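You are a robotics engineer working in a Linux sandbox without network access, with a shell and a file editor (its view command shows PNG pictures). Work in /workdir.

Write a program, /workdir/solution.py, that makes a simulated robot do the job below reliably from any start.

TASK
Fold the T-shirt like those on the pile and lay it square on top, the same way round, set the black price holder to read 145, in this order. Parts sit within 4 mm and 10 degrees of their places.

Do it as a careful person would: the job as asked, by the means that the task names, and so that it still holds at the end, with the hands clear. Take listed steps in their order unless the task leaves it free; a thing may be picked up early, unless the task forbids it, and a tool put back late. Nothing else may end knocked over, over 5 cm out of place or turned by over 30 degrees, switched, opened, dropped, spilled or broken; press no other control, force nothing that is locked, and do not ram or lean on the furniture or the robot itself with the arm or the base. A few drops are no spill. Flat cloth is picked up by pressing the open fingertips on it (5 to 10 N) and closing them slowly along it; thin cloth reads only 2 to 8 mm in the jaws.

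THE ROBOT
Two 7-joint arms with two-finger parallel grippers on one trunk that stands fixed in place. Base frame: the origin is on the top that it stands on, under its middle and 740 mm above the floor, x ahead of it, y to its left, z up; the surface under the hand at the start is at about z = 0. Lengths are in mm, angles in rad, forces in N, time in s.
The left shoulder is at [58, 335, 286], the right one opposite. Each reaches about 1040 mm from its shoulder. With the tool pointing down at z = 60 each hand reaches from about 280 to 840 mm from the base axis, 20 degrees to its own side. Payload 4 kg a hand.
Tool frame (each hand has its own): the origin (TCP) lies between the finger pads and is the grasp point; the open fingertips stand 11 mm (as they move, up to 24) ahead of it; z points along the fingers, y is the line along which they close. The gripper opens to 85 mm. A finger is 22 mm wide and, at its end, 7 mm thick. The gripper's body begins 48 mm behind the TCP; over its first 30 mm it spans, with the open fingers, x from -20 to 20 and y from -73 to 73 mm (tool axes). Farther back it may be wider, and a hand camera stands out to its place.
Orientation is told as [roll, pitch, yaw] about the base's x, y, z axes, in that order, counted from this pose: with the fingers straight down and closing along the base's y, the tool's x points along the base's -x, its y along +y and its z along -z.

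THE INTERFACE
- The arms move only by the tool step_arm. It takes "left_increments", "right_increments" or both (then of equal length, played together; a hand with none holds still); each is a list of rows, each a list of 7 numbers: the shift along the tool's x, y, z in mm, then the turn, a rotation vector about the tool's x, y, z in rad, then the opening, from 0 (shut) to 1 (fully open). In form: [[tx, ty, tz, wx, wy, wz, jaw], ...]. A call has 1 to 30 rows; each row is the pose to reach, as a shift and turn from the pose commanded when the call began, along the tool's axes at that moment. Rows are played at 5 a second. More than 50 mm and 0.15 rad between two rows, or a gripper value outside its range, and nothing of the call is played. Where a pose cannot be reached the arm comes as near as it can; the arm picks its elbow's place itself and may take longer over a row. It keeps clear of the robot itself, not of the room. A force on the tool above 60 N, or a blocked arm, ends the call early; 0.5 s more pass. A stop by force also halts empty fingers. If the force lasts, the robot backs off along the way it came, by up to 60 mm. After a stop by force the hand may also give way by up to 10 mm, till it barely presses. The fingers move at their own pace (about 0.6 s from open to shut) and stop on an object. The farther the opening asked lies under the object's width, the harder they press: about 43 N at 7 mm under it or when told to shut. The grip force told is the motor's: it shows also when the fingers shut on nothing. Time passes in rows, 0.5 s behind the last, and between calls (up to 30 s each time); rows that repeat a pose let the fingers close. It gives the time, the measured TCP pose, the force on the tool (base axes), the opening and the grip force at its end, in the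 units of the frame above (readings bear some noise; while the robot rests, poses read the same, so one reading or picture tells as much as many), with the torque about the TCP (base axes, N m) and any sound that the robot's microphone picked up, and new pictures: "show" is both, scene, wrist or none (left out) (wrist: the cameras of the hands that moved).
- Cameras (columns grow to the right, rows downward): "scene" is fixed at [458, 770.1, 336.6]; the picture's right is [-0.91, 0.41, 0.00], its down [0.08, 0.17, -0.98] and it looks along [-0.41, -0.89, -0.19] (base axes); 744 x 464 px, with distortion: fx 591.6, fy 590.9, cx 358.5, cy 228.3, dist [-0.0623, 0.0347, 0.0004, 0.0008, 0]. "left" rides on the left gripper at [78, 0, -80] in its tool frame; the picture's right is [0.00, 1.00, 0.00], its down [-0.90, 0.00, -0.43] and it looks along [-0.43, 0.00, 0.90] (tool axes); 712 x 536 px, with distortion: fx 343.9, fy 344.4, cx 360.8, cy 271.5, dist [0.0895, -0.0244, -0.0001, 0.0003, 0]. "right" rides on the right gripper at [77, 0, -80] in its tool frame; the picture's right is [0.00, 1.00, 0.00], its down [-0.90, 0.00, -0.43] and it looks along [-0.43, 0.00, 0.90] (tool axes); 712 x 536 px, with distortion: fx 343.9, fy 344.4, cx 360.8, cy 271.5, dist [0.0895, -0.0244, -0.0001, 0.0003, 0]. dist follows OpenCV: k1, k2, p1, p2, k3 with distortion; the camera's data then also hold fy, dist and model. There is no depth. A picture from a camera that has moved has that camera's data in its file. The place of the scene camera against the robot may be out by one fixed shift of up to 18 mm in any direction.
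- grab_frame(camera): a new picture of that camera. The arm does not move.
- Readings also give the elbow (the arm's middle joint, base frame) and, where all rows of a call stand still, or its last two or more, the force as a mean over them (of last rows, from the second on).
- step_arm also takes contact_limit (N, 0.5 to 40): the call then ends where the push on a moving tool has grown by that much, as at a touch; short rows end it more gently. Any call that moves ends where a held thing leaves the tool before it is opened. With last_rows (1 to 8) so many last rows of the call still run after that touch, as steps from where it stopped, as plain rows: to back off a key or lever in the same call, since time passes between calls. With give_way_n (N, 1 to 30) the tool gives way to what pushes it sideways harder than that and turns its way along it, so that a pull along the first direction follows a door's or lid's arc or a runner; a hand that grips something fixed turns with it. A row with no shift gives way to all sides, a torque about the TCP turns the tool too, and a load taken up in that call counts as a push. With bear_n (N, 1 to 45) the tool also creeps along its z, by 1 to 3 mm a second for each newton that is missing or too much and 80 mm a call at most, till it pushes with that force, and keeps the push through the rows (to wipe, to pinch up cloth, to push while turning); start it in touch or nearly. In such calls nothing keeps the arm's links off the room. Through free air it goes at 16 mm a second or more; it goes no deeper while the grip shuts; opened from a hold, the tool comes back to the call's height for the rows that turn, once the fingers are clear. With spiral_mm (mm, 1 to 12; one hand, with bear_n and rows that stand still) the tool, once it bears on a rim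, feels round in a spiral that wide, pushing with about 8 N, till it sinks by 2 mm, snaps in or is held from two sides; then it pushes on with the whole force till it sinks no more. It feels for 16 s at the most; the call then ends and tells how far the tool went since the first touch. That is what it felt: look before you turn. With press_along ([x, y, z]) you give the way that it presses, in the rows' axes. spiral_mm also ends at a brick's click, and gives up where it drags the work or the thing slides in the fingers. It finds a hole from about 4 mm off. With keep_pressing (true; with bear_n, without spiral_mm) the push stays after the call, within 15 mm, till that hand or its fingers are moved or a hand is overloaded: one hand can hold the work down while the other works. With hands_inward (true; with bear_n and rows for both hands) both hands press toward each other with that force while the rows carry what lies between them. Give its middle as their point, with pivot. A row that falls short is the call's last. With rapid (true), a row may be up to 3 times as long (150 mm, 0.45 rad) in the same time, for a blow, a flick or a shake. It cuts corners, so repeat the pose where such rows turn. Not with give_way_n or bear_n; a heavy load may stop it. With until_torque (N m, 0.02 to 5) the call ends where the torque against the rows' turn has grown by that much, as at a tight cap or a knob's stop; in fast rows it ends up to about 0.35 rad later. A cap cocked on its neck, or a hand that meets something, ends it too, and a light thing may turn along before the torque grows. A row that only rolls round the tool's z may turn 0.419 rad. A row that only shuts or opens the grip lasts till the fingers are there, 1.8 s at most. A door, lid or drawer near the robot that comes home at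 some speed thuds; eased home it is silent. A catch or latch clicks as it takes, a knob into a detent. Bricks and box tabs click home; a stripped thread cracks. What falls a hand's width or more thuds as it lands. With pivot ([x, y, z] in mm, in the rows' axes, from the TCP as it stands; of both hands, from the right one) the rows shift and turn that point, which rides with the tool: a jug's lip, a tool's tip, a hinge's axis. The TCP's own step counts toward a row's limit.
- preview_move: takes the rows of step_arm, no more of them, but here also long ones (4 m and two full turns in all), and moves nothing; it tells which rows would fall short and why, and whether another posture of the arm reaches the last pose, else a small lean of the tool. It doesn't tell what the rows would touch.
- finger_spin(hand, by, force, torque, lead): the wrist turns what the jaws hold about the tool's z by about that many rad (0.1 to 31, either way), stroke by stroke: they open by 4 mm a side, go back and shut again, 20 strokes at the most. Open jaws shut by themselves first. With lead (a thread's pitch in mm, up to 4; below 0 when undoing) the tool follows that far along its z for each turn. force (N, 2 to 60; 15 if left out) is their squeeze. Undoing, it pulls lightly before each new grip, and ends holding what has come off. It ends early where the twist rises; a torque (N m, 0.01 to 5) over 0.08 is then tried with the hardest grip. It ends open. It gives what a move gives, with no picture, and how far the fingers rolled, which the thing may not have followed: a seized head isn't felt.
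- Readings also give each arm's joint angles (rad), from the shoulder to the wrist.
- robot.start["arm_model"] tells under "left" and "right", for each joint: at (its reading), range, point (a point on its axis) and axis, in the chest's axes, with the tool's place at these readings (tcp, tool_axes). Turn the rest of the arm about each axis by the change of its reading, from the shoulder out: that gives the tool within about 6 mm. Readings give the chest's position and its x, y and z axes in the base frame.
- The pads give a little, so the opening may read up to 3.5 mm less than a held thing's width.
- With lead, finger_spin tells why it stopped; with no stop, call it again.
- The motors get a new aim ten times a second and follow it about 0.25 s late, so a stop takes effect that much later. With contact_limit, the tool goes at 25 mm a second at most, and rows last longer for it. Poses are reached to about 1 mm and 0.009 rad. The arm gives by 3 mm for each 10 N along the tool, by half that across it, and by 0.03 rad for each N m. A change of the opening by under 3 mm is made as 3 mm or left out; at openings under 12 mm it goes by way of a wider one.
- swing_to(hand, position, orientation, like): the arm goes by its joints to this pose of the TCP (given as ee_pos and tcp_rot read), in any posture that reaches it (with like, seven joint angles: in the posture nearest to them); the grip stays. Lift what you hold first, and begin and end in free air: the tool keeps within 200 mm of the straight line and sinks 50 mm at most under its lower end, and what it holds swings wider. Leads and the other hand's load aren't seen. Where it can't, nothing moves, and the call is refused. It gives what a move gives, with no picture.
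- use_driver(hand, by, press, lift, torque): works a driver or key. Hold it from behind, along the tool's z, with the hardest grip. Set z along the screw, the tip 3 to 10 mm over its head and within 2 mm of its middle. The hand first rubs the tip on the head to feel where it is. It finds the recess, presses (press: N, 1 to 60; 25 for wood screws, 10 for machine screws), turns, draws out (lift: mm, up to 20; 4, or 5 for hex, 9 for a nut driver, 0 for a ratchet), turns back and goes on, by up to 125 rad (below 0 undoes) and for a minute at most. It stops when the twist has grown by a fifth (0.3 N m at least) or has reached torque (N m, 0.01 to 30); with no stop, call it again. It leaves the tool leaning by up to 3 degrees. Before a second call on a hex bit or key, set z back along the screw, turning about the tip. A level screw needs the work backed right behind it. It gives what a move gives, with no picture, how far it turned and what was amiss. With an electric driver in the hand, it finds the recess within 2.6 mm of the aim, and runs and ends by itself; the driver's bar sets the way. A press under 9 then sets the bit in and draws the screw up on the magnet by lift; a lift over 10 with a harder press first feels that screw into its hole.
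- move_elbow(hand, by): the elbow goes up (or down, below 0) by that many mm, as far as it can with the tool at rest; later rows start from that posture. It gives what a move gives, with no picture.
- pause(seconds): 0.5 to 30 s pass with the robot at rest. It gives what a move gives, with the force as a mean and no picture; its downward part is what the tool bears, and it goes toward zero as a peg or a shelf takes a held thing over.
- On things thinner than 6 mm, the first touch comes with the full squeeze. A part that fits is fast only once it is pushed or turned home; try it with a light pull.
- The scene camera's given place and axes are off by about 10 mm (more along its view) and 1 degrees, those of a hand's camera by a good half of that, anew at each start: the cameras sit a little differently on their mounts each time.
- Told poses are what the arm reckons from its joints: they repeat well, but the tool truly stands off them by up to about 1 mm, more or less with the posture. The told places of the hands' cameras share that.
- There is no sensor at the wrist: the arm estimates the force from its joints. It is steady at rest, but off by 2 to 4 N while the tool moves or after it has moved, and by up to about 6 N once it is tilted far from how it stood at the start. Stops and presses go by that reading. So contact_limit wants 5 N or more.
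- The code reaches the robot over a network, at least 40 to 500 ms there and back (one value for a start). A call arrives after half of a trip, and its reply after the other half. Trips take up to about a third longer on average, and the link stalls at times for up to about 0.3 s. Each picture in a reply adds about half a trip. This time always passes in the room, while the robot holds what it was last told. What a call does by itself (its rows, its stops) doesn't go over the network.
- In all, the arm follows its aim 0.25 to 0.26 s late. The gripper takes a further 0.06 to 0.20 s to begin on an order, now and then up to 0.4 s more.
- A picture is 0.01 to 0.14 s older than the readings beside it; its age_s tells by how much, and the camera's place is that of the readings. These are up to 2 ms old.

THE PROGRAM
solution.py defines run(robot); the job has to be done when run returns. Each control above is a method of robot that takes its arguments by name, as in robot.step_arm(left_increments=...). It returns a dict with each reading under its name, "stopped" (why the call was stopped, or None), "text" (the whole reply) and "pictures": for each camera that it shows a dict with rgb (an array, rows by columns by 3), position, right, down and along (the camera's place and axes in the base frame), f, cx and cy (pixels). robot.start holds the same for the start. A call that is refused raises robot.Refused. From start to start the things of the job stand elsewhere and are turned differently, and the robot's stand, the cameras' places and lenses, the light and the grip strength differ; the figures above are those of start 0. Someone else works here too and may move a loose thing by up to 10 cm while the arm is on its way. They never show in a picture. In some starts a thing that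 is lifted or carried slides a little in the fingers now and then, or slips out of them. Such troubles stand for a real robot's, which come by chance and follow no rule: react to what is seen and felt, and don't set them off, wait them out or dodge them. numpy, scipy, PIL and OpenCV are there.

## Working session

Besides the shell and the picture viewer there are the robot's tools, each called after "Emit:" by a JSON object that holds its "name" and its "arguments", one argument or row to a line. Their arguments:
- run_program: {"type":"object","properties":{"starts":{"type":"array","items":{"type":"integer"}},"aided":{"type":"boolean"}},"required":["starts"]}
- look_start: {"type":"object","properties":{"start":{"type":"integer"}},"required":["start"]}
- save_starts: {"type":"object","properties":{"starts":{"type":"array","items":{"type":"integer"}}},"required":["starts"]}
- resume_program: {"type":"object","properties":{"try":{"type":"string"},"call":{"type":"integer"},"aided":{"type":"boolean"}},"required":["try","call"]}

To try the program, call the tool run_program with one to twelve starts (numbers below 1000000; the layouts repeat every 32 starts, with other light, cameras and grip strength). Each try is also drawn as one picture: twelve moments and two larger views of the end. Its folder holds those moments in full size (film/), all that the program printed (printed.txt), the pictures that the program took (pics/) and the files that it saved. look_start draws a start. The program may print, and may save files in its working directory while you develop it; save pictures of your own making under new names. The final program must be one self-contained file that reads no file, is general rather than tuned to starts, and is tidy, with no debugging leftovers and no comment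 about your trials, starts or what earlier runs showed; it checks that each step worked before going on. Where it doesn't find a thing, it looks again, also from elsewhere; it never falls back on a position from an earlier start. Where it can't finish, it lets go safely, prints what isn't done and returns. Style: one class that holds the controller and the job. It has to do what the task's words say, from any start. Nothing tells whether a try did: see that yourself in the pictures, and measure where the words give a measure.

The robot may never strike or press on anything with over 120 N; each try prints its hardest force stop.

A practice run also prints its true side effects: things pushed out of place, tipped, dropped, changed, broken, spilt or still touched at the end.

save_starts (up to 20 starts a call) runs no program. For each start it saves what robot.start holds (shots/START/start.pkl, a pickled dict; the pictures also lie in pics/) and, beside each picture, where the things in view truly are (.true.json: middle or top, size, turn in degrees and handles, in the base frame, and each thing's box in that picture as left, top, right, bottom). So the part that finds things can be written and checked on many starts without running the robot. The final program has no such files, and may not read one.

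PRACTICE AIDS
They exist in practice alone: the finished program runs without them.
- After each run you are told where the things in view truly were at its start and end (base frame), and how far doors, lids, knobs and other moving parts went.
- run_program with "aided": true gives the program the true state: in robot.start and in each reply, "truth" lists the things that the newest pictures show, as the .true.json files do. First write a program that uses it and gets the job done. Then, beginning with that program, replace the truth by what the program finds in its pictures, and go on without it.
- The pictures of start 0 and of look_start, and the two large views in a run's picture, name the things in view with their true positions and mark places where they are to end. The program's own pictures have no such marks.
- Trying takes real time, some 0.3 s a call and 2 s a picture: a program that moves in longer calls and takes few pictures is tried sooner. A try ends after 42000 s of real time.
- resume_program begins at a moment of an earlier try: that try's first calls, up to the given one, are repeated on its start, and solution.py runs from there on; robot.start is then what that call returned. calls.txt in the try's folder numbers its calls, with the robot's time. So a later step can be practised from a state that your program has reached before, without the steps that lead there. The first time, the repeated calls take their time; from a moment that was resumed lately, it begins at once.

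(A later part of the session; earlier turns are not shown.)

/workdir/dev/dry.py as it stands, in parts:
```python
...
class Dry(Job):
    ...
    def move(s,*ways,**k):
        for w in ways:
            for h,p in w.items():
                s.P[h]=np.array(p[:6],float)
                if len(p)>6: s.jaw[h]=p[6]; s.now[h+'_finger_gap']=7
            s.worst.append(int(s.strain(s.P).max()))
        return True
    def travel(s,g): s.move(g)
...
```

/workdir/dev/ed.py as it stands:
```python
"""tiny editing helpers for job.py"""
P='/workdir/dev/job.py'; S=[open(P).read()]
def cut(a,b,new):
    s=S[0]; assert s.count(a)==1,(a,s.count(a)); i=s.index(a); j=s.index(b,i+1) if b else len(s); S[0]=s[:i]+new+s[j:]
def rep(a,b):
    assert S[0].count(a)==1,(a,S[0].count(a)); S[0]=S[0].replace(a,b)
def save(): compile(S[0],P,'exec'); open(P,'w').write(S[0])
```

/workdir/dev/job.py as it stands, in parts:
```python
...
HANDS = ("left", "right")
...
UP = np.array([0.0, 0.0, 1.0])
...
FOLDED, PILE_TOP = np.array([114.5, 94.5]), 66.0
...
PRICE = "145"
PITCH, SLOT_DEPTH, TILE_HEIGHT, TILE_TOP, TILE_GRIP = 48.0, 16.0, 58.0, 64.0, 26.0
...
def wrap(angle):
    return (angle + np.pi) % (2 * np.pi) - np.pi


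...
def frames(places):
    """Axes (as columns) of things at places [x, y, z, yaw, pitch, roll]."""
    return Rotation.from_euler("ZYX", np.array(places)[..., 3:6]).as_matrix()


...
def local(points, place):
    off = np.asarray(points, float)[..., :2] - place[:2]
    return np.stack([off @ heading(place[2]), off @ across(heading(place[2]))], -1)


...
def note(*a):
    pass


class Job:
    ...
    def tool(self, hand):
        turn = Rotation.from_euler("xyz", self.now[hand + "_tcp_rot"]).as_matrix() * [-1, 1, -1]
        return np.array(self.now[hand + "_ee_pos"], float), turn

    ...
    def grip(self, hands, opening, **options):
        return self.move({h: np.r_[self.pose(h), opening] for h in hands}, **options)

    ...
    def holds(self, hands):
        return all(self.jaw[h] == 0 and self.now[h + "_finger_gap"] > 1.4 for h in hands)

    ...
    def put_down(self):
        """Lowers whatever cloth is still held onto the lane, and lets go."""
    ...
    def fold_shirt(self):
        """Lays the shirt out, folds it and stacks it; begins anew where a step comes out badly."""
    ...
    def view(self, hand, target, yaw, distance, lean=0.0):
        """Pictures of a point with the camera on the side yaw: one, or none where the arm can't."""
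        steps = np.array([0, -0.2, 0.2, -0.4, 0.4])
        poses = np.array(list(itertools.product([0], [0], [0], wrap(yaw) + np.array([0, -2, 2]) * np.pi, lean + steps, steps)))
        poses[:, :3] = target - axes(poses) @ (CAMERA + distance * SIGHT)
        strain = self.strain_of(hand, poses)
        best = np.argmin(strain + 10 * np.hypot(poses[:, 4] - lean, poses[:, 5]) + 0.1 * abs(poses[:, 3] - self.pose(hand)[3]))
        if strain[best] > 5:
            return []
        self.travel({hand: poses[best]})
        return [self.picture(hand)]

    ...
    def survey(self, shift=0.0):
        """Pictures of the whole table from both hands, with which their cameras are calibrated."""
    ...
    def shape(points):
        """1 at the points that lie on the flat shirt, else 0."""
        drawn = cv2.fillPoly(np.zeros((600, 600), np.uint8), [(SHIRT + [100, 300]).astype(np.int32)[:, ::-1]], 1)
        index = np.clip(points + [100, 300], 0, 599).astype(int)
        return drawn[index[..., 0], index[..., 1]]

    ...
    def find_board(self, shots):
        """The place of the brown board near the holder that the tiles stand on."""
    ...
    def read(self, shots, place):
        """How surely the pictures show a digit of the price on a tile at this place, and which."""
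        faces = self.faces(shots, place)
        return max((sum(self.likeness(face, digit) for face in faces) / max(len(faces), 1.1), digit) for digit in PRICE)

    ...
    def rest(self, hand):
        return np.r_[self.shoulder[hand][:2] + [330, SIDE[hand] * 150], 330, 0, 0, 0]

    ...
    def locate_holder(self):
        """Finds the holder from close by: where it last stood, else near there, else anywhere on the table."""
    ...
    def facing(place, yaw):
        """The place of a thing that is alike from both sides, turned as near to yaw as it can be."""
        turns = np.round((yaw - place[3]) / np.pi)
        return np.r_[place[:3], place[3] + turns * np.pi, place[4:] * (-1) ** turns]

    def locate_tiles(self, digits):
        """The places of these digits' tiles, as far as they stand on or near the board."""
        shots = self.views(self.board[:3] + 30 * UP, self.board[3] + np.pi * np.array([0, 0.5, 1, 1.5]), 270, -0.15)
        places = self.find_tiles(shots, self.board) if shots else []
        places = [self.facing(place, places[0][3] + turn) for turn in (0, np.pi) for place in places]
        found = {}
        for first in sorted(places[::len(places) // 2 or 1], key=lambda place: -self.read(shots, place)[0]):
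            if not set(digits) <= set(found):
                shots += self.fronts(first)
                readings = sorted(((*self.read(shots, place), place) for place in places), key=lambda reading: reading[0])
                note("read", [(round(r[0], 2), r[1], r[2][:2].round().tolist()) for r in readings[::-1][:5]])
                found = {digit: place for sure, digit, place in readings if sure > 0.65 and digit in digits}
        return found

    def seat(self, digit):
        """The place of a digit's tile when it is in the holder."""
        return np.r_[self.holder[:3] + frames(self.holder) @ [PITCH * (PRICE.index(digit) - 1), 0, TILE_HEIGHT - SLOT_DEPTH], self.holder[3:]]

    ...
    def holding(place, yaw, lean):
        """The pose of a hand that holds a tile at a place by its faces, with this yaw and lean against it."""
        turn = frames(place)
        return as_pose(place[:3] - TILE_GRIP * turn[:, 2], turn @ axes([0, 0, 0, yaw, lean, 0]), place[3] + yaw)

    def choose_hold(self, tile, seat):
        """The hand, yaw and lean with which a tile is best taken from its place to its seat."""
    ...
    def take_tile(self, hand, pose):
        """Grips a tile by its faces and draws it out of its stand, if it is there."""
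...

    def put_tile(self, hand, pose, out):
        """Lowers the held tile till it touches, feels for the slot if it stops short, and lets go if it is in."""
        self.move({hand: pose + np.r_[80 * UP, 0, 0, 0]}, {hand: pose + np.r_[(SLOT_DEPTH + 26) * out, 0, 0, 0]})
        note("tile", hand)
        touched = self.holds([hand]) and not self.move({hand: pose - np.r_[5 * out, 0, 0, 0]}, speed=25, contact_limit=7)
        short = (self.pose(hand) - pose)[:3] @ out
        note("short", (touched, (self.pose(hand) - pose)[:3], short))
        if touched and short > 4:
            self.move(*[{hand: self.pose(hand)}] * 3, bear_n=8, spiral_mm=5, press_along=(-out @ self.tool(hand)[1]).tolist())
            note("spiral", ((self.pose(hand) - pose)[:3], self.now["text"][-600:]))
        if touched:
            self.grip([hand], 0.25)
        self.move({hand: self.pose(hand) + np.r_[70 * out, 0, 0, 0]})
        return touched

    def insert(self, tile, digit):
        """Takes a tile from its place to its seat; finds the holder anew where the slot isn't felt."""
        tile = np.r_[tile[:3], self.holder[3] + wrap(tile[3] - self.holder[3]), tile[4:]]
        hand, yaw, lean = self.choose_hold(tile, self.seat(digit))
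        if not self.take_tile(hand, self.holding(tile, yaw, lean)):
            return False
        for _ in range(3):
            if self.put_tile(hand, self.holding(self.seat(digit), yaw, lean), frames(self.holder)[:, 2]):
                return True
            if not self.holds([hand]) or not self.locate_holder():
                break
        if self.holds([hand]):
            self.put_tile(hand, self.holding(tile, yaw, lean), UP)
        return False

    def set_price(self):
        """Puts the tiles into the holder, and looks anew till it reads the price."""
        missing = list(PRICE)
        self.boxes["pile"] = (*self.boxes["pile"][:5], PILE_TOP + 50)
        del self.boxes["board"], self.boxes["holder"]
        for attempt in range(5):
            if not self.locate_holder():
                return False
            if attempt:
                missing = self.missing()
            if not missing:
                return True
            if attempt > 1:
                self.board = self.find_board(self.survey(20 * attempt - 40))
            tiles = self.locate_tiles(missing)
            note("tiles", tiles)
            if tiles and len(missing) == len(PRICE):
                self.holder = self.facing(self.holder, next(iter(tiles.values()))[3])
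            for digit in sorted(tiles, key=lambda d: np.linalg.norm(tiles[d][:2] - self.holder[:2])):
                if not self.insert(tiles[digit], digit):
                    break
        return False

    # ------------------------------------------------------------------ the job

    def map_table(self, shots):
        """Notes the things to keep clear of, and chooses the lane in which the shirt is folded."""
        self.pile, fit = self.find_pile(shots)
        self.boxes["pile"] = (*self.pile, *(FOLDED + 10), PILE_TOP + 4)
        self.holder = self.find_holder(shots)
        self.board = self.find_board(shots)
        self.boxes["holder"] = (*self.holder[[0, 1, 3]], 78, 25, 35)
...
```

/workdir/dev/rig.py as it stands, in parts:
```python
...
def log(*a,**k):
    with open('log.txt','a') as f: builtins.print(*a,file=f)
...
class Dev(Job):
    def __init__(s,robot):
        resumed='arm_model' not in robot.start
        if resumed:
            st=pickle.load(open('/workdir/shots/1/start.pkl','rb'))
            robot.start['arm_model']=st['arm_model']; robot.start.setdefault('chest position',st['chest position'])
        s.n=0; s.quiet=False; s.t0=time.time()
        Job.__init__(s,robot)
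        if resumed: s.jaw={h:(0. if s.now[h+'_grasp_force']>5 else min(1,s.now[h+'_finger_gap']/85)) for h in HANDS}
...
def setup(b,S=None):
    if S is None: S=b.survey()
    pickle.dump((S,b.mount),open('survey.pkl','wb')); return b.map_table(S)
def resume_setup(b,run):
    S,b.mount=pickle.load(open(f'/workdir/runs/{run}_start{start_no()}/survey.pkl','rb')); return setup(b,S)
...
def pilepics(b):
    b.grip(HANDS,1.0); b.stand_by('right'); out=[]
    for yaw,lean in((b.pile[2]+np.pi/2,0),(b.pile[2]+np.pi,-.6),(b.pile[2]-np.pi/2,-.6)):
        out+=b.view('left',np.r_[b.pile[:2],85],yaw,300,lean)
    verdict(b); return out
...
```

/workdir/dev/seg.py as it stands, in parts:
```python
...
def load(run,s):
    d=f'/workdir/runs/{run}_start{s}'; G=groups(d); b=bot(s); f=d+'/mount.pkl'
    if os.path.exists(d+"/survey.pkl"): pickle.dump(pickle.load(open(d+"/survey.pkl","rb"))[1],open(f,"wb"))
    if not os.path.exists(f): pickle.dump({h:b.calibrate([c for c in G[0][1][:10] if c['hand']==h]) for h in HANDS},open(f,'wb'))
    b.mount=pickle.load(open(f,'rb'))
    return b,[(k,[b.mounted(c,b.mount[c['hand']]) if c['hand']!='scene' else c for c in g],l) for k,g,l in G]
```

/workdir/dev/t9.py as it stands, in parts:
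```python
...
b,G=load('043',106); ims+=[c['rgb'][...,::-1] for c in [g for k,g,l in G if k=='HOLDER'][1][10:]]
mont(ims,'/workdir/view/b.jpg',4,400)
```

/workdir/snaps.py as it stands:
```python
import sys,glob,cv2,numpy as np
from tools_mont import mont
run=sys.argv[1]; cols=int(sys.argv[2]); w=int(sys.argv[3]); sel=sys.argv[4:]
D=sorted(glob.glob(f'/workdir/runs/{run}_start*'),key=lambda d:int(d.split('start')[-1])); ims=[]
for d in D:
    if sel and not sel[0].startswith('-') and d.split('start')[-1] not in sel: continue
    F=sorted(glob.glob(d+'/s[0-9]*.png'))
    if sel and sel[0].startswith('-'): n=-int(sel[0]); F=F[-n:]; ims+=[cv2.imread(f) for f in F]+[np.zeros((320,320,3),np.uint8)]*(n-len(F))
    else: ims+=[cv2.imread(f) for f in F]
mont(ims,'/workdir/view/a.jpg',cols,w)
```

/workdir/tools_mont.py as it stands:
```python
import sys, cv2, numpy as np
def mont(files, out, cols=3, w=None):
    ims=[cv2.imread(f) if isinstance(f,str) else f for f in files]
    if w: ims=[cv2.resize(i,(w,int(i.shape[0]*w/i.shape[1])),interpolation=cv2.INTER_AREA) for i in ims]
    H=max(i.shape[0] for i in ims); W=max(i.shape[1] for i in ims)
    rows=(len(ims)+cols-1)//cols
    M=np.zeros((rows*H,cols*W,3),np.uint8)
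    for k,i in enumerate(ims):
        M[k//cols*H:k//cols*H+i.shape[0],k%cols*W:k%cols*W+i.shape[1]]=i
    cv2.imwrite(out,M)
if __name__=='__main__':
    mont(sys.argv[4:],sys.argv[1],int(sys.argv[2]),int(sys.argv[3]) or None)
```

```bash
cd /workdir && cat > tl.sh <<'E'
#!/bin/bash
# tl.sh RUN regex width
for d in runs/$1_start*; do echo "== ${d##*start}"; grep -E "^($2)" $d/log.txt | sed -E 's/array//g; s/np.float(32|64)//g; s/ +/ /g; s/(\.[0-9]{2})[0-9]+/\1/g; s/[][()]//g' | cut -c1-${3:-170}; grep -A14 Traceback $d/printed.txt | tail -4; done
E
chmod +x tl.sh; ./tl.sh 044 "HOLDER|READ|SHORT|SEATED|RESULT|INHAND" 150 | head -150; grep -h -E "spiral|sank|sunk|felt" runs/044_start1{31,43,49}/log.txt | grep '^\[' | cut -c1-420
```

```text
== 128
HOLDER 205.93, 76.27, 34.37, 2.95, -0.03, -0.01, 0.57
READ 0.72, '4', 124.0, 157.0, 0.34, '4', 185.0, 103.0, 0.28, '4', 214.0, 88.0, 0.23, '4', 245.0, 78.0, 0.17, '5', 185.0, 103.0
READ 0.92, '1', 64.0, 118.0, 0.88, '5', 65.0, 198.0, 0.78, '4', 124.0, 157.0, 0.34, '4', 185.0, 103.0, 0.28, '4', 214.0, 88.0
INHAND -2.8 0.1 42.6 -11.0 12 6.1
SHORT True,  1.15, -0.29, 24.45, 24.47
INHAND -1.3 0.5 27.3 -11.0 2 6.1
SHORT True,  0.46, -0.6 , 9.63, 9.64
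HOLDER 207.4 , 81.71, 34.26, 2.95, -0.03, -0.02, 0.48
SEATED {'1': 0.91, '1', '4': 0.52, '4', '5': 0.09, '5'}
READ 0.46, '5', 191.0, 84.0, 0.39, '4', 167.0, 111.0, 0.37, '4', 167.0, 111.0, 0.29, '4', 191.0, 111.0, 0.21, '4', 191.0, 84.0
READ 0.46, '5', 191.0, 84.0, 0.39, '4', 167.0, 111.0, 0.37, '4', 167.0, 111.0, 0.29, '4', 191.0, 111.0, 0.21, '4', 191.0, 84.0
HOLDER 206.99, 82.2 , 33.6 , 2.95, -0.03, -0.02, 0.48
SEATED {'1': 0.91, '1', '4': 0.47, '4', '5': 0.13, '5'}
READ 0.66, '1', 238.0, 91.0, 0.5, '1', 188.0, 82.0, 0.44, '1', 188.0, 82.0, 0.3, '4', 208.0, 103.0, 0.29, '4', 238.0, 91.0
READ 0.88, '5', 53.0, 209.0, 0.66, '1', 238.0, 91.0, 0.5, '1', 188.0, 82.0, 0.44, '1', 188.0, 82.0, 0.3, '4', 208.0, 103.0
INHAND -3.2 0.8 28.3 -11.0 2 6.1
SHORT True, 0.28, 0.41, 0.79, 0.78
HOLDER 207.89, 82.67, 31.42, 2.96, -0.02, -0.01, 0.47
SEATED {'1': 0.91, '1', '4': 0.74, '4', '5': 0.86, '5'}
RESULT True
== 131
HOLDER 239.2 , 90.74, 32.7 , 1.46, -0.04, 0.01, 0.64
READ 0.68, '4', 143.0, 155.0, 0.32, '4', 227.0, 131.0, 0.29, '5', 227.0, 80.0, 0.22, '4', 227.0, 80.0, 0.2, '1', 25.0, 38.0
READ 0.9, '1', 88.0, 108.0, 0.86, '5', 78.0, 188.0, 0.74, '4', 143.0, 155.0, 0.28, '4', 227.0, 131.0, 0.22, '4', 227.0, 80.0
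INHAND 103.4 -25.1 112.2 107.0 89 0.0
SHORT False,  0.58, -1.96, 44.8 , 44.84
HOLDER 239.46, 90.82, 32.37, 4.6 , 0.04, -0.01, 0.61
SEATED {'1': -6.23e-05, '5', '4': 0.0, '5', '5': 0.03, '4'}
READ 0.35, '4', 228.0, 193.0, 0.28, '1', 237.0, 126.0, 0.24, '1', 237.0, 126.0, 0.21, '4', 235.0, 70.0, 0.0, '4', 88.0, 108.0
READ 0.77, '5', 79.0, 188.0, 0.35, '4', 228.0, 193.0, 0.28, '1', 237.0, 126.0, 0.24, '1', 237.0, 126.0, 0.21, '4', 235.0, 70.0
INHAND -3.1 0.5 42.7 -96.0 3 6.0
SHORT True, -0.11, -1.38, 29.79, 29.82
HOLDER 239.92, 91.75, 32.11, 4.6 , 0.04, -0.01, 0.57
SEATED {'1': 0.00, '5', '4': 0.0, '5', '5': 0.78, '5'}
READ 0.43, '4', 227.0, 54.0, 0.4, '5', 227.0, 155.0, 0.32, '4', 227.0, 131.0, 0.31, '4', 224.0, 81.0, 0.25, '5', 227.0, 54.0
READ 0.91, '1', 88.0, 108.0, 0.43, '4', 227.0, 54.0, 0.41, '4', 227.0, 155.0, 0.27, '4', 227.0, 131.0, 0.26, '1', 227.0, 54.0
INHAND -90.1 0.2 68.8 -97.0 2 0.0
SHORT False,  0.51, -2.87, 42.57, 42.64
HOLDER 239.97, 90.94, 32.74, 4.6 , 0.05, -0.01, 0.56
SEATED {'1': 0.00, '5', '4': 0.0, '5', '5': 0.78, '5'}
READ 0.36, '4', 227.0, 139.0, 0.3, '5', 228.0, 107.0, 0.26, '5', 225.0, 171.0, 0.26, '4', 224.0, 79.0, 0.25, '4', 224.0, 79.0
READ 0.36, '4', 227.0, 139.0, 0.32, '5', 229.0, 58.0, 0.3, '5', 228.0, 107.0, 0.28, '5', 15.0, 35.0, 0.26, '4', 224.0, 79.0
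HOLDER 239.91, 91.15, 33.13, 1.46, -0.05, 0.01, 0.60
SEATED {'1': 0.05, '5', '4': 0.10, '4', '5': 0.86, '5'}
READ 0.33, '4', 227.0, 138.0, 0.31, '5', 228.0, 54.0, 0.3, '4', 228.0, 109.0, 0.29, '4', 224.0, 79.0, 0.24, '5', 228.0, 54.0
READ 0.39, '4', 227.0, 138.0, 0.31, '4', 224.0, 79.0, 0.31, '5', 228.0, 54.0, 0.29, '5', 228.0, 109.0, 0.25, '5', 13.0, 36.0
RESULT False
== 136
HOLDER  272.28, -498.2 , 32.48, 0.55, -0.02, -0.03, 0.60
READ 0.91, '1', 426.0, -519.0, 0.87, '5', 428.0, -599.0, 0.76, '4', 367.0, -561.0, 0.28, '5', 255.0, -532.0, 0.28, '5', 276.0, -521.0
INHAND  1.1 0.5 28.2 32.0 2 6.0
SHORT True, 0.26, 0.33, 1.64, 1.63
INHAND  0.8 0.2 27.8 32.0 2 6.0
SHORT True, 0.31, 0.71, 0.43, 0.42
INHAND  1.2 0.4 27.3 31.0 2 6.0
SHORT True, 0.18, 0.13, 0.77, 0.76
HOLDER  273.21, -498.28, 31.75, 0.55, -0.01, 0. , 0.46
SEATED {'1': 0.81, '1', '4': 0.0, '5', '5': 0.70, '5'}
READ 0.56, '5', 219.0, -526.0, 0.44, '4', 311.0, -474.0, 0.4, '5', 219.0, -526.0, 0.25, '4', 320.0, -505.0, 0.24, '5', 306.0, -487.0
READ 0.44, '4', 311.0, -474.0, 0.4, '5', 219.0, -526.0, 0.39, '5', 219.0, -526.0, 0.25, '4', 320.0, -505.0, 0.24, '5', 306.0, -487.0
HOLDER  273.03, -497.54, 32.3 , 0.55, -0. , -0.03, 0.49
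SEATED {'1': 0.83, '1', '4': 0.0, '5', '5': 0.78, '5'}
READ 0.58, '5', 219.0, -525.0, 0.57, '5', 313.0, -472.0, 0.39, '5', 281.0, -500.0, 0.37, '5', 306.0, -498.0, 0.32, '5', 265.0, -524.0
READ 0.57, '5', 313.0, -472.0, 0.43, '4', 219.0, -525.0, 0.39, '5', 281.0, -500.0, 0.37, '5', 306.0, -498.0, 0.32, '5', 265.0, -524.0
HOLDER  272.68, -497.72, 33.16, 0.55, -0.02, -0.05, 0.53
SEATED {'1': 0.91, '1', '4': 0.76, '4', '5': 0.87, '5'}
RESULT True
== 138
HOLDER  306.92, -473.63, 30.93, 3.01, 0.05, 0.05, 0.59
READ 0.89, '1', 458.0, -499.0, 0.86, '5', 473.0, -578.0, 0.76, '4', 407.0, -549.0, 0.26, '5', 334.0, -493.0, 0.13, '4', 334.0, -493.0
INHAND  1.2 -0.1 27.8 172.0 4 6.1
SHORT True, 0.38, 0.01, 1.68, 1.65
INHAND  0.9 -0.7 27.9 173.0 4 6.1
SHORT True,  0.25, 0.77, 11.1 , 11.09
INHAND  3.4 -0.7 26.7 172.0 4 6.1
SHORT True,  0.22, -0.07, 2.16, 2.13
HOLDER  308.41, -475.33, 31.72, 2.98, 0.03, 0.05, 0.42
SEATED {'1': 0.66, '1', '4': 0.0, '5', '5': 0.79, '5'}
READ 0.55, '1', 363.0, -498.0, 0.55, '1', 351.0, -509.0, 0.42, '5', 338.0, -482.0, 0.39, '4', 338.0, -482.0, 0.36, '5', 308.0, -467.0
READ 0.55, '1', 363.0, -498.0, 0.45, '1', 351.0, -509.0, 0.42, '5', 338.0, -482.0, 0.39, '4', 338.0, -482.0, 0.36, '5', 308.0, -467.0
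HOLDER  307.95, -475.28, 31.6 , 2.98, 0.04, 0.05, 0.44
SEATED {'1': 0.70, '1', '4': 0.0, '5', '5': 0.79, '5'}
READ 0.42, '5', 317.0, -500.0, 0.42, '1', 335.0, -482.0, 0.41, '4', 295.0, -481.0, 0.38, '5', 295.0, -481.0, 0.35, '1', 289.0, -476.0
READ 0.41, '4', 295.0, -481.0, 0.4, '4', 289.0, -476.0, 0.38, '5', 317.0, -500.0, 0.37, '4', 335.0, -482.0, 0.34, '4', 295.0, -481.0
HOLDER  308.08, -475.36, 33.18, 2.98, 0.03, 0.05, 0.47
SEATED {'1': 0.78, '1', '4': 0.61, '4', '5': 0.87, '5'}
RESULT True
== 143
HOLDER  300.66, -488.98, 32.29, 2.42, 0.05, 0.04, 0.61
READ 0.9, '1', 451.0, -503.0, 0.87, '5', 463.0, -582.0, 0.77, '4', 398.0, -551.0, 0.49, '4', 351.0, -529.0, 0.4, '4', 308.0, -497.0
INHAND -0.7 0.5 27.1 139.0 4 5.9
SHORT True,  0.75, -0.2 , 10.97, 10.92
INHAND  6. 1. 26.6 139.0 4 5.9
SHORT True, -0.16, 0.93, -0.2 , -0.13
HOLDER  281.93, -490.77, 31.42, 2.33, 0.06, 0.04, 0.56
SEATED {'1': 0.09, '4', '4': 0.0, '5', '5': 0.08, '4'}
READ 0.36, '4', 453.0, -589.0, 0.29, '5', 320.0, -541.0, 0.27, '4', 292.0, -486.0, 0.25, '4', 320.0, -541.0, 0.22, '4', 315.0, -501.0
READ 0.36, '4', 453.0, -589.0, 0.29, '5', 320.0, -541.0, 0.27, '4', 292.0, -486.0, 0.25, '4', 320.0, -541.0, 0.22, '4', 315.0, -501.0
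HOLDER  281.78, -490.8 , 31.13, 2.33, 0.07, 0.03, 0.55
SEATED {'1': -0.01, '5', '4': 0.0, '5', '5': 0.08, '4'}
READ 0.41, '4', 281.0, -683.0, 0.36, '4', 452.0, -589.0, 0.27, '1', 307.0, -506.0, 0.26, '4', 317.0, -522.0, 0.21, '4', 281.0, -683.0
READ 0.66, '5', 452.0, -589.0, 0.41, '4', 281.0, -683.0, 0.36, '4', 452.0, -589.0, 0.27, '1', 307.0, -506.0, 0.26, '4', 317.0, -522.0
INHAND  0.1 0.2 26.7 133.0 3 5.9
SHORT True, -0.22, 1.02, 25.57, 25.57
HOLDER  274.49, -487. , 31.66, 2.29, 0.07, 0.03, 0.50
SEATED {'1': 0.18, '4', '4': 0.0, '5', '5': 0.77, '5'}
READ 0.4, '4', 306.0, -522.0, 0.37, '1', 280.0, -476.0, 0.33, '4', 303.0, -499.0, 0.32, '4', 333.0, -528.0, 0.26, '4', 229.0, -657.0
READ 0.44, '4', 240.0, -679.0, 0.4, '4', 306.0, -522.0, 0.37, '1', 280.0, -476.0, 0.33, '4', 303.0, -499.0, 0.29, '4', 306.0, -522.0
HOLDER  275.24, -487.97, 31.08, 2.29, 0.06, 0.03, 0.53
SEATED {'1': 0.05, '4', '4': 0.72, '4', '5': 0.86, '5'}
READ 0.37, '4', 307.0, -521.0, 0.32, '4', 293.0, -501.0, 0.3, '4', 264.0, -471.0, 0.26, '4', 280.0, -477.0, 0.25, '4', 324.0, -541.0
READ 0.37, '4', 307.0, -521.0, 0.32, '4', 293.0, -501.0, 0.3, '4', 264.0, -471.0, 0.27, '4', 307.0, -521.0, 0.26, '4', 280.0, -477.0
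RESULT False
== 149
HOLDER 216.37, 141.99, 33.35, 2.43, -0.04, 0.02, 0.64
READ 0.7, '4', 124.0, 158.0, 0.3, '4', 251.0, 265.0, 0.29, '4', 226.0, 119.0, 0.2, '4', 182.0, 159.0, 0.09, '5', 182.0, 159.0
READ 0.91, '1', 65.0, 116.0, 0.86, '5', 63.0, 196.0, 0.75, '4', 124.0, 158.0, 0.3, '4', 251.0, 265.0, 0.3, '4', 226.0, 119.0
INHAND -1.6 0.1 27.4 -41.0 2 6.1
SHORT True,  0.66, 0.25, 13.81, 13.82
INHAND -0.5 0. 27.1 -41.0 2 6.1
SHORT True,  0.46, -0.32, 13.9 , 13.90
INHAND -1.5 0. 27.5 -40.0 3 6.1
SHORT True,  2.13, -0.24, 22.77, 22.83
HOLDER 218.3 , 140.1 , 32.79, 5.58, 0.05, -0.03, 0.53
SEATED {'1': 0.74, '1', '4': 0.0, '5', '5': 0.78, '5'}
READ 0.74, '1', 192.0, 175.0, 0.6, '5', 246.0, 139.0, 0.44, '1', 218.0, 138.0, 0.33, '1', 250.0, 107.0, 0.29, '4', 217.0, 162.0
READ 0.74, '1', 192.0, 175.0, 0.6, '5', 246.0, 139.0, 0.44, '1', 218.0, 138.0, 0.33, '1', 250.0, 107.0, 0.3, '4', 217.0, 162.0
HOLDER 218.36, 139.89, 33.6 , 2.44, -0.04, 0.02, 0.52
SEATED {'1': 0.74, '1', '4': 0.0, '5', '5': 0.77, '5'}
READ 0.54, '4', 187.0, 172.0, 0.48, '4', 218.0, 138.0, 0.3, '4', 187.0, 172.0, 0.22, '5', 144.0, 164.0, 0.21, '1', 246.0, 116.0
READ 0.54, '4', 187.0, 172.0, 0.48, '4', 218.0, 138.0, 0.21, '1', 246.0, 116.0, 0.21, '4', 8.0, 58.0, 0.2, '4', 144.0, 164.0
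HOLDER 218.69, 139.88, 33.97, 5.58, 0.04, -0.03, 0.56
SEATED {'1': 0.79, '1', '4': 0.74, '4', '5': 0.85, '5'}
RESULT True
[111] step t=247.8 T=222 r[233,42,62][1.46,0.25,0.01]F[0,1,2]g6.0 stopped in row 3 (right hand): it sank and bears again, or is held from two sides; the commanded pose is now the measured one the right tool went since the first touch: [-3.6, 1.5, -14.1] | stopped in row 3 (right hand): it sank and bears again, or is held from two sides; the commanded pose is now the measured one
[166] step t=370.9 T=349 r[244,-452,45][-0.83,-0.14,-0.03]F[-1,0,1]g5.9 stopped in row 3 (right hand): it sank and bears again, or is held from two sides; the commanded pose is now the measured one the right tool went since the first touch: [-4.1, 2.2, -14.3] | stopped in row 3 (right hand): it sank and bears again, or is held from two sides; the commanded pose is now the measured one
[60] step t=151.5 T=135 r[220,139,49][2.44,0.04,0.02]F[0,-1,0]g6.1 stopped in row 3 (right hand): it sank and bears again, or is held from two sides; the commanded pose is now the measured one the right tool went since the first touch: [0.6, -2.2, -12.2] | stopped in row 3 (right hand): it sank and bears again, or is held from two sides; the commanded pose is now the measured one
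[71] step t=179.2 T=163 r[181,170,50][2.44,-0.08,0.02]F[1,-1,2]g6.1 stopped in row 3 (right hand): it sank and bears again, or is held from two sides; the commanded pose is now the measured one the right tool went since the first touch: [-1.8, -5.1, -14.4] | stopped in row 3 (right hand): it sank and bears again, or is held from two sides; the commanded pose is now the measured one
[82] step t=202.7 T=186 r[255,110,48][2.44,0.23,0.02]F[0,-3,0]g6.1 stopped in row 3 (right hand): it sank and bears again, or is held from two sides; the commanded pose is now the measured one the right tool went since the first touch: [-0.1, -1.3, -12.2] | stopped in row 3 (right hand): it sank and bears again, or is held from two sides; the commanded pose is now the measured one
```

```bash
cd /workdir && grep -v grab runs/044_start131/log.txt | grep -n -B9 -A3 "INHAND" | cut -c1-250 | sed -n 1,14p; echo ...;  grep -v grab runs/044_start131/log.txt | grep -B7 "INHAND \[-90" | cut -c1-250; echo; grep -v grab runs/044_start143/log.txt | sed -n '/^TILES/,/^HOLDER/p' | head -36 | cut -c1-230
```

```text
33-READ [(np.float32(0.9), '1', [88.0, 108.0]), (np.float32(0.86), '5', [78.0, 188.0]), (np.float32(0.74), '4', [143.0, 155.0]), (np.float32(0.28), '4', [227.0, 131.0]), (np.float32(0.22), '4', [227.0, 80.0])]
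34-TILES {'4': array([142.72, 154.89,  64.09,   4.82,  -0.  ,  -0.  ]), '5': array([ 78.32, 187.9 ,  64.19,   4.82,  -0.  ,  -0.  ]), '1': array([ 87.64, 108.02,  64.27,   4.84,  -0.  ,   0.  ])}
35-[54] step t=130.4 T=114 l[391,480,331][-0.0,-0.0,0.0]F[0,-3,1]g85.2 r[143,155,108][1.68,-0.0,0.0]F[-1,1,0]g26.0  
36-[55] step t=131.3 T=115 r[142,155,76][1.68,-0.0,0.0]F[-1,1,1]g26.0  
37-[56] step t=133.7 T=117 r[143,155,38][1.68,0.0,-0.0]F[-2,2,0]g26.0  
38-[57] step t=134.9 T=118 r[143,155,38][1.68,0.0,-0.0]F[-2,2,0]g6.0  
39-[58] step t=136.1 T=119 r[143,155,58][1.68,0.0,-0.0]F[-1,1,-1]g6.0  
40-[59] step t=137.2 T=120 r[142,155,118][1.68,-0.0,0.0]F[0,1,-1]g6.0  
41-[60] step t=138.7 T=122 r[239,85,93][1.46,0.04,0.01]F[0,0,-1]g0.0 stopped in row 4 (right hand): the held thing left the tool; the commanded pose is now the measured one stopped in row 4 (right hand): the held thing left the tool; the commanded po
42:INHAND [103.4 -25.1 112.2] 107.0 89 0.0
43-SHORT (False, array([ 0.58, -1.96, 44.8 ]), np.float64(44.84353625713084))
44-[61] step t=140.0 T=123 r[240,81,164][1.46,0.04,0.01]F[0,2,-1]g0.0  
45-[62] step t=143.5 T=126 l[391,480,331][-0.0,0.0,0.0]F[0,-3,1]g85.2 r[264,88,110][3.03,0.0,0.0]F[-2,0,0]g0.0  
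--
...
[172] step t=374.9 T=326 l[390,480,329][0.01,-0.0,-0.0]F[0,-3,1]g85.2 r[88,108,109][1.69,-0.1,-0.0]F[-1,2,-1]g26.0  
[173] step t=375.8 T=327 r[88,109,76][1.69,-0.1,-0.0]F[-2,2,0]g26.0  
[174] step t=378.1 T=328 r[88,108,39][1.68,-0.1,-0.0]F[-1,2,0]g26.0  
[175] step t=379.4 T=329 r[88,108,39][1.68,-0.1,-0.0]F[-1,2,0]g6.0  
[176] step t=380.5 T=330 r[88,108,58][1.69,-0.1,-0.0]F[-1,2,-1]g6.0  
[177] step t=381.6 T=332 r[88,109,119][1.69,-0.1,-0.0]F[-1,1,-2]g6.0  
[178] step t=383.4 T=333 r[246,136,83][1.46,-0.07,0.01]F[0,2,-3]g0.0 stopped in row 5 (right hand): the held thing left the tool; the commanded pose is now the measured one heard: thud | stopped in row 5 (right hand): the held thing left the tool; th
INHAND [-90.1   0.2  68.8] -97.0 2 0.0

TILES {'4': array([ 397.53, -551.43,   63.88,    1.73,    0.  ,   -0.01]), '5': array([ 463.01, -581.67,   63.86,    1.71,    0.  ,   -0.  ]), '1': array([ 450.56, -502.52,   63.98,    1.73,    0.  ,   -0.  ])}
[40] step t=84.3 T=86 l[390,480,329][0.0,0.01,-0.0]F[0,0,-1]g85.3 r[397,-551,108][-1.41,-0.01,0.01]F[-1,0,1]g25.9  
[41] step t=85.4 T=86 r[398,-552,76][-1.41,0.0,0.01]F[1,0,0]g25.9  
[42] step t=87.9 T=88 r[398,-551,38][-1.41,0.0,0.01]F[-1,0,-1]g25.9  
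[43] step t=89.4 T=90 r[398,-551,38][-1.41,0.0,0.0]F[-1,0,-1]g5.9  
[44] step t=90.8 T=91 r[398,-552,58][-1.41,0.0,0.01]F[0,1,-1]g5.9  
[45] step t=92.1 T=92 r[397,-551,119][-1.41,0.0,0.0]F[0,1,-1]g5.9  
[46] step t=94.5 T=95 r[298,-483,89][-0.72,0.05,-0.04]F[-1,0,-1]g5.9  
INHAND [-0.7  0.5 27.1] 139.0 4 5.9
[47] step t=97.2 T=98 r[299,-486,59][-0.72,0.05,-0.04]F[0,0,-1]g5.9 stopped in row 9 (right hand): the force on the tool changed by as much as was asked; the commanded pose now lies on the row's line, as far along as the tool got 
SHORT (True, array([ 0.75, -0.2 , 10.97]), np.float64(10.9292945656446))
[48] step t=115.6 T=123 r[294,-489,48][-0.71,0.06,-0.03]F[2,-3,7]g5.9  the right tool went since the first touch: [-4.4, -3.4, -0.4]
SPIRAL (array([-3.33, -3.6 , -0.01]), ": [116.0, 326.8, 703.1]\nright_ee_pos: [293.9, -487.7, 72.0]\nright_tcp_rot: [0.035, 0.061, 2.433]\nright_contact_force: [2.4, -3.4, 6.7]\nright_mean force: [-0.53, -0.16, 6.66]\nright_moment
[49] step t=117.3 T=125 r[294,-489,48][-0.71,0.06,-0.03]F[0,0,0]g20.8  
[50] step t=118.6 T=126 r[291,-483,115][-0.7,0.05,-0.04]F[0,1,-1]g20.8  
[51] step t=121.0 T=128 l[390,480,329][0.01,0.01,-0.0]F[-1,0,-1]g85.3 r[450,-503,106][-1.41,-0.0,-0.0]F[0,-1,-1]g24.0  
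[52] step t=122.2 T=129 r[451,-503,77][-1.4,0.0,0.0]F[0,1,-2]g24.0  
[53] step t=124.6 T=131 r[451,-503,37][-1.41,0.0,0.0]F[0,0,1]g24.0  
[54] step t=126.2 T=133 r[451,-503,38][-1.41,0.0,0.0]F[1,-1,2]g5.9  
[55] step t=127.4 T=135 r[451,-502,57][-1.41,-0.0,-0.0]F[0,0,0]g5.9  
[56] step t=128.8 T=136 r[450,-503,119][-1.41,0.0,-0.0]F[0,0,-2]g5.9  
[57] step t=131.2 T=139 r[334,-520,91][-0.72,0.05,-0.04]F[-1,0,-1]g5.9  
INHAND [ 6.   1.  26.6] 139.0 4 5.9
[58] step t=134.3 T=141 r[334,-521,51][-0.72,0.05,-0.04]F[-2,0,1]g5.9 stopped in row 10 (right hand): the force on the tool changed by as much as was asked; the commanded pose now lies on the row's line, as far along as the tool g
SHORT (True, array([-0.16,  0.93, -0.2 ]), np.float64(-0.1348573526124086))
[59] step t=135.6 T=143 r[335,-521,51][-0.72,0.05,-0.04]F[-2,-1,0]g20.8  
[60] step t=136.8 T=144 r[334,-517,120][-0.72,0.06,-0.03]F[0,0,-1]g20.8  
[61] step t=139.4 T=146 l[390,480,329][0.01,0.01,-0.0]F[-1,0,-1]g85.3 r[464,-582,107][-1.43,-0.1,-0.0]F[0,0,0]g24.0  
[62] step t=140.5 T=147 r[462,-582,77][-1.43,-0.1,0.0]F[-1,1,0]g24.0  
[63] step t=142.5 T=149 r[463,-582,63][-1.43,-0.1,0.0]F[0,1,1]g24.0 stopped in row 6 (right hand): the force on the tool changed by as much as was asked; the commanded pose now lies on the row's line, as far along as the tool got 
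[64] step t=143.6 T=150 r[463,-582,63][-1.43,-0.1,0.0]F[0,1,1]g24.0  
[65] step t=144.7 T=151 r[463,-582,62][-1.43,-0.1,0.0]F[-2,2,10]g24.3  
[66] step t=146.0 T=153 r[463,-582,113][-1.43,-0.1,0.01]F[-1,0,0]g24.0  
[67] step t=148.5 T=155 l[390,480,329][0.01,0.01,-0.0]F[0,0,-1]g85.3 r[317,-470,111][-2.29,0.0,0.0]F[0,0,0]g24.0  
[69] step t=152.7 T=158 l[390,480,329][0.01,0.01,-0.0]F[-1,0,-1]g85.3 r[282,-473,110][-0.71,0.0,0.0]F[0,1,0]g24.0  
[71] step t=156.8 T=162 l[390,480,329][0.01,0.01,-0.0]F[-1,0,-1]g85.3 r[284,-507,111][0.85,-0.0,0.0]F[-1,1,0]g24.0  
```

```bash
cd /workdir/dev && python3 - <<'E'
from ed import *
rep("        self.travel({hand: poses[best]})\n","        self.travel({hand: np.r_[poses[best], not self.holds([hand])]})\n")
rep("        places = [self.facing(place, places[0][3] + turn) for turn in (0, np.pi) for place in places]\n",
"""        places = [place for place in places if (abs(local(place, self.holder[[0, 1, 3]])) > [85, 25]).any()]
        places = [self.facing(place, places[0][3] + turn) for turn in (0, np.pi) for place in places]
""")
rep("if sure > 0.65 and digit in digits}","if sure > 0.66 and digit in digits}")
cut("    def put_tile(","    def set_price(",'''    def put_tile(self, hand, pose, out):
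        """Lowers the held tile till it touches and loosens the grip. While the tile then stands too high, feels for the slot."""
        def above(height):
            return {hand: pose + np.r_[height * out, 0, 0, 0]}

        self.move({hand: pose + np.r_[80 * UP, 0, 0, 0]}, above(SLOT_DEPTH + 26))
        note("tile", hand)
        if not self.holds([hand]):
            return False
        if self.move(above(-5), speed=25, contact_limit=7):
            self.move(above(70))
            return False
        note("short", (self.pose(hand) - pose)[:3])
        for _ in range(3):
            self.grip([hand], 0.16)
            self.move(above(TILE_GRIP + 5), speed=60)
            self.grip([hand], 0.0)
            if not self.holds([hand]):
                break
            self.grip([hand], 0.16)
            self.move(above(SLOT_DEPTH), speed=60)
            self.grip([hand], 0.0)
            self.move(*[above(SLOT_DEPTH)] * 3, bear_n=7, spiral_mm=6, press_along=(-out @ self.tool(hand)[1]).tolist())
            note("spiral", (self.pose(hand) - pose)[:3])
            pose = self.pose(hand) - np.r_[((self.pose(hand) - pose)[:3] @ out) * out, 0, 0, 0]
        self.grip([hand], 0.25)
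        self.move(above(70))
        return True

    def insert(self, tile, digit):
        """Takes a tile from its place to its seat; finds the holder anew where the seat isn't felt."""
        tile = np.r_[tile[:3], self.holder[3] + wrap(tile[3] - self.holder[3]), tile[4:]]
        hand, yaw, lean = self.choose_hold(tile, self.seat(digit))
        if not self.take_tile(hand, self.holding(tile, yaw, lean)):
            return False
        for _ in range(3):
            if self.put_tile(hand, self.holding(self.seat(digit), yaw, lean), frames(self.holder)[:, 2]):
                return True
            if not self.holds([hand]) or not self.locate_holder():
                break
        if self.holds([hand]):
            self.put_tile(hand, self.holding(tile, yaw, lean), UP)
        return False

''')
cut("    def set_price(","    # ------------------------------------------------------------------ the job",'''    def set_price(self):
        """Puts the tiles into the holder one by one, looking anew before each, till it reads the price."""
        self.boxes["pile"] = (*self.boxes["pile"][:5], PILE_TOP + 50)
        del self.boxes["board"], self.boxes["holder"]
        missing, failures = list(PRICE), 0
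        while failures < 5 and self.locate_holder():
            tiles = self.locate_tiles(missing)
            note("tiles", tiles)
            if tiles and len(missing) == len(PRICE):
                self.holder = self.facing(self.holder, next(iter(tiles.values()))[3])
            digit = min(tiles, key=lambda d: np.linalg.norm(tiles[d][:2] - self.holder[:2]), default=None)
            if digit and self.insert(tiles[digit], digit):
                missing.remove(digit)
            else:
                failures += 1
                if not digit:
                    self.board = self.find_board(self.survey(15 * failures))
            if not (missing and digit) and self.locate_holder():
                missing = self.missing()
                if not missing:
                    return True
        return False

''')
save()
E
cat > exp.py <<'E'
from rig import *
def run(robot):
    b=Dev(robot); setup(b); ok=b.fold_shirt(); log('FOLD',ok); b.put_down()
    if ok: pilepics(b)
    log('RESULT',ok,b.set_price()); b.travel({h: np.r_[b.rest(h), 1.0] for h in HANDS})
E
python3 dry.py 9 | tail -4
```

```text
   sh [0, 0, 0, 0, 0, 0, 0, 0, 0, 0, 0]
     ('left', array([5.79, 0.5 , 0.85, 3.14]))
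     ('right', array([5.79, 0.5 , 0.85, 3.14]))
   xfer [0, 1, 4, 4, 4, 2, 2, 0, 0, 0, 0, 0, 0, 5, 5, 0, 0]
```

```bash
cd /workdir/dev && cat > exp.py <<'E'
from rig import *
def run(robot):
    resumed='arm_model' not in robot.start
    b=Dev(robot); b.film=1
    resume_setup(b,'033') if resumed else setup(b)
    ok=b.fold_shirt(); log('FOLD',ok); b.put_down()
    if ok: pilepics(b)
    log('RESULT',ok,b.set_price()); b.travel({h: np.r_[b.rest(h), 1.0] for h in HANDS})
E
```

```text
(no output)
```

Emit:
{"name": "resume_program", "arguments": {
  "try": "014_start9",
  "call": 44,
  "aided": true
}}

```text
start 9: the program ran to its end; ended at 568 s after 228 calls; force stops 0; side effects: none; picture: runs/045_start9/film.png
truly, at the start (base frame, mm): blue t-shirt middle [300.0, -197.0, 32.0], its own corners (two of the hem, then the upper outer ends) [[304.0, -276.0, 1.0], [295.0, -204.0, 1.0], [398.0, -148.0, 1.0], [223.0, -252.0, 1.0]], the middle of its top edge [322.0, -113.0, 5.0], 20% lying open; price holder middle [283.0, -529.0, 17.0], turned -147.0 degrees; number tile middle [463.0, -514.0, 35.0], turned 87.0 degrees; number tile middle [401.0, -551.0, 35.0], turned 87.0 degrees; number tile middle [459.0, -594.0, 35.0], turned 87.0 degrees; folded t-shirt middle [383.0, 67.0, 58.0], turned 108.0 degrees; folded t-shirt middle [387.0, 67.0, 37.0], turned 109.0 degrees; number board middle [386.0, -550.0, 8.0], turned 87.0 degrees; folded t-shirt middle [377.0, 68.0, 16.0], turned 107.0 degrees; shirt board middle [382.0, 68.0, 3.0], turned 108.0 degrees
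truly, at the end (base frame, mm): blue t-shirt middle [387.0, 80.0, 83.0], its own corners (two of the hem, then the upper outer ends) [[401.0, -1.0, 71.0], [331.0, 97.0, 72.0], [339.0, 55.0, 91.0], [301.0, 86.0, 69.0]], the middle of its top edge [263.0, 45.0, 47.0], 31% lying open; price holder middle [284.0, -527.0, 17.0], turned -147.0 degrees; number tile middle [242.0, -551.0, 43.0], turned 33.0 degrees; number tile middle [283.0, -527.0, 45.0], turned 33.0 degrees; number tile middle [322.0, -501.0, 47.0], turned 33.0 degrees; number board middle [387.0, -549.0, 8.0], turned 87.0 degrees; brown duster middle [194.0, 347.0, 12.0], its own corners [[230.0, 286.0, 3.0], [239.0, 303.0, 5.0], [258.0, 306.0, 3.0], [242.0, 292.0, 20.0]], 30% lying open
```

```bash
cd /workdir; ./tl.sh 045 "[A-Z]+ " 230 | grep -v -E "^(READ|INHAND|TILES|HOLDER)"; python3 snaps.py 045 5 320; python3 - <<'E'
import pickle,glob,cv2,re
from tools_mont import mont
L=open('runs/045_start9/log.txt').read(); i=L.index('FOLD '); j=L.index('VERDICT')
N=re.findall(r'\[(\d+)\] grab.* (\w+)$',L[:j],re.M)[-4:]
mont([pickle.load(open(f'runs/045_start9/m{int(n):03d}_{c}.pkl','rb'))[0]['rgb'][...,::-1] for n,c in N],'view/b.jpg',4,400)
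a,b=cv2.imread('view/a.jpg'),cv2.imread('view/b.jpg'); import numpy as np
cv2.imwrite('view/a.jpg',np.vstack([a,cv2.resize(b,(a.shape[1],b.shape[0]))]))
E
```

```text
== 9
MAP 385.16, 69.7 , -2.8 , 0.86, 570.0, -242.71
FIT 1.0, 34, 1.09
FLAT  169.48, -234.87, -0.1 , 0.75, 0.51, 0.62, 0.91, 0.99, 0.99
DO grips
DO grips
STRIP  358.78, -252.48, -0.11, 211.21, 81.72, 0.96, 13.91
DO grips
PACKET  303.69, -262.45, 3.02, 120.88, 95.53, 0.86, 23.05, np.True_
PILE 385.16, 69.7 , -2.8 , 384.44, 66.65, -2.81, 0.85, 3
SCOOP 'left', 5.79, 0.3 , 0.85, 3.14
SCOOP 'right',  5.79, -0.4 , 0.85, 0. 
GAPS 5.3, 4.0
GAPS 5.3, 5.6
WIDER -0.91
FOLD True
VERDICT corners 121.0, 65.0, -126.0, 75.0, -99.0, -99.0, 118.0, -105.0 own 4.0, 70.0, 40.0, -45.0, 46.0, -2.0, 72.0, -43.0 neck 121.0, -16.0 47.0 top 111.0 pile 383.0, 67.0, 58.0 108.0
SHORT 0.43 0.7 1.58
SHORT 0.19 0.32 1.43
SHORT  0.5 -0.15 0.4 
SEATED {'1': 0.87, '1', '4': 0.76, '4', '5': 0.87, '5'}
RESULT True True
```

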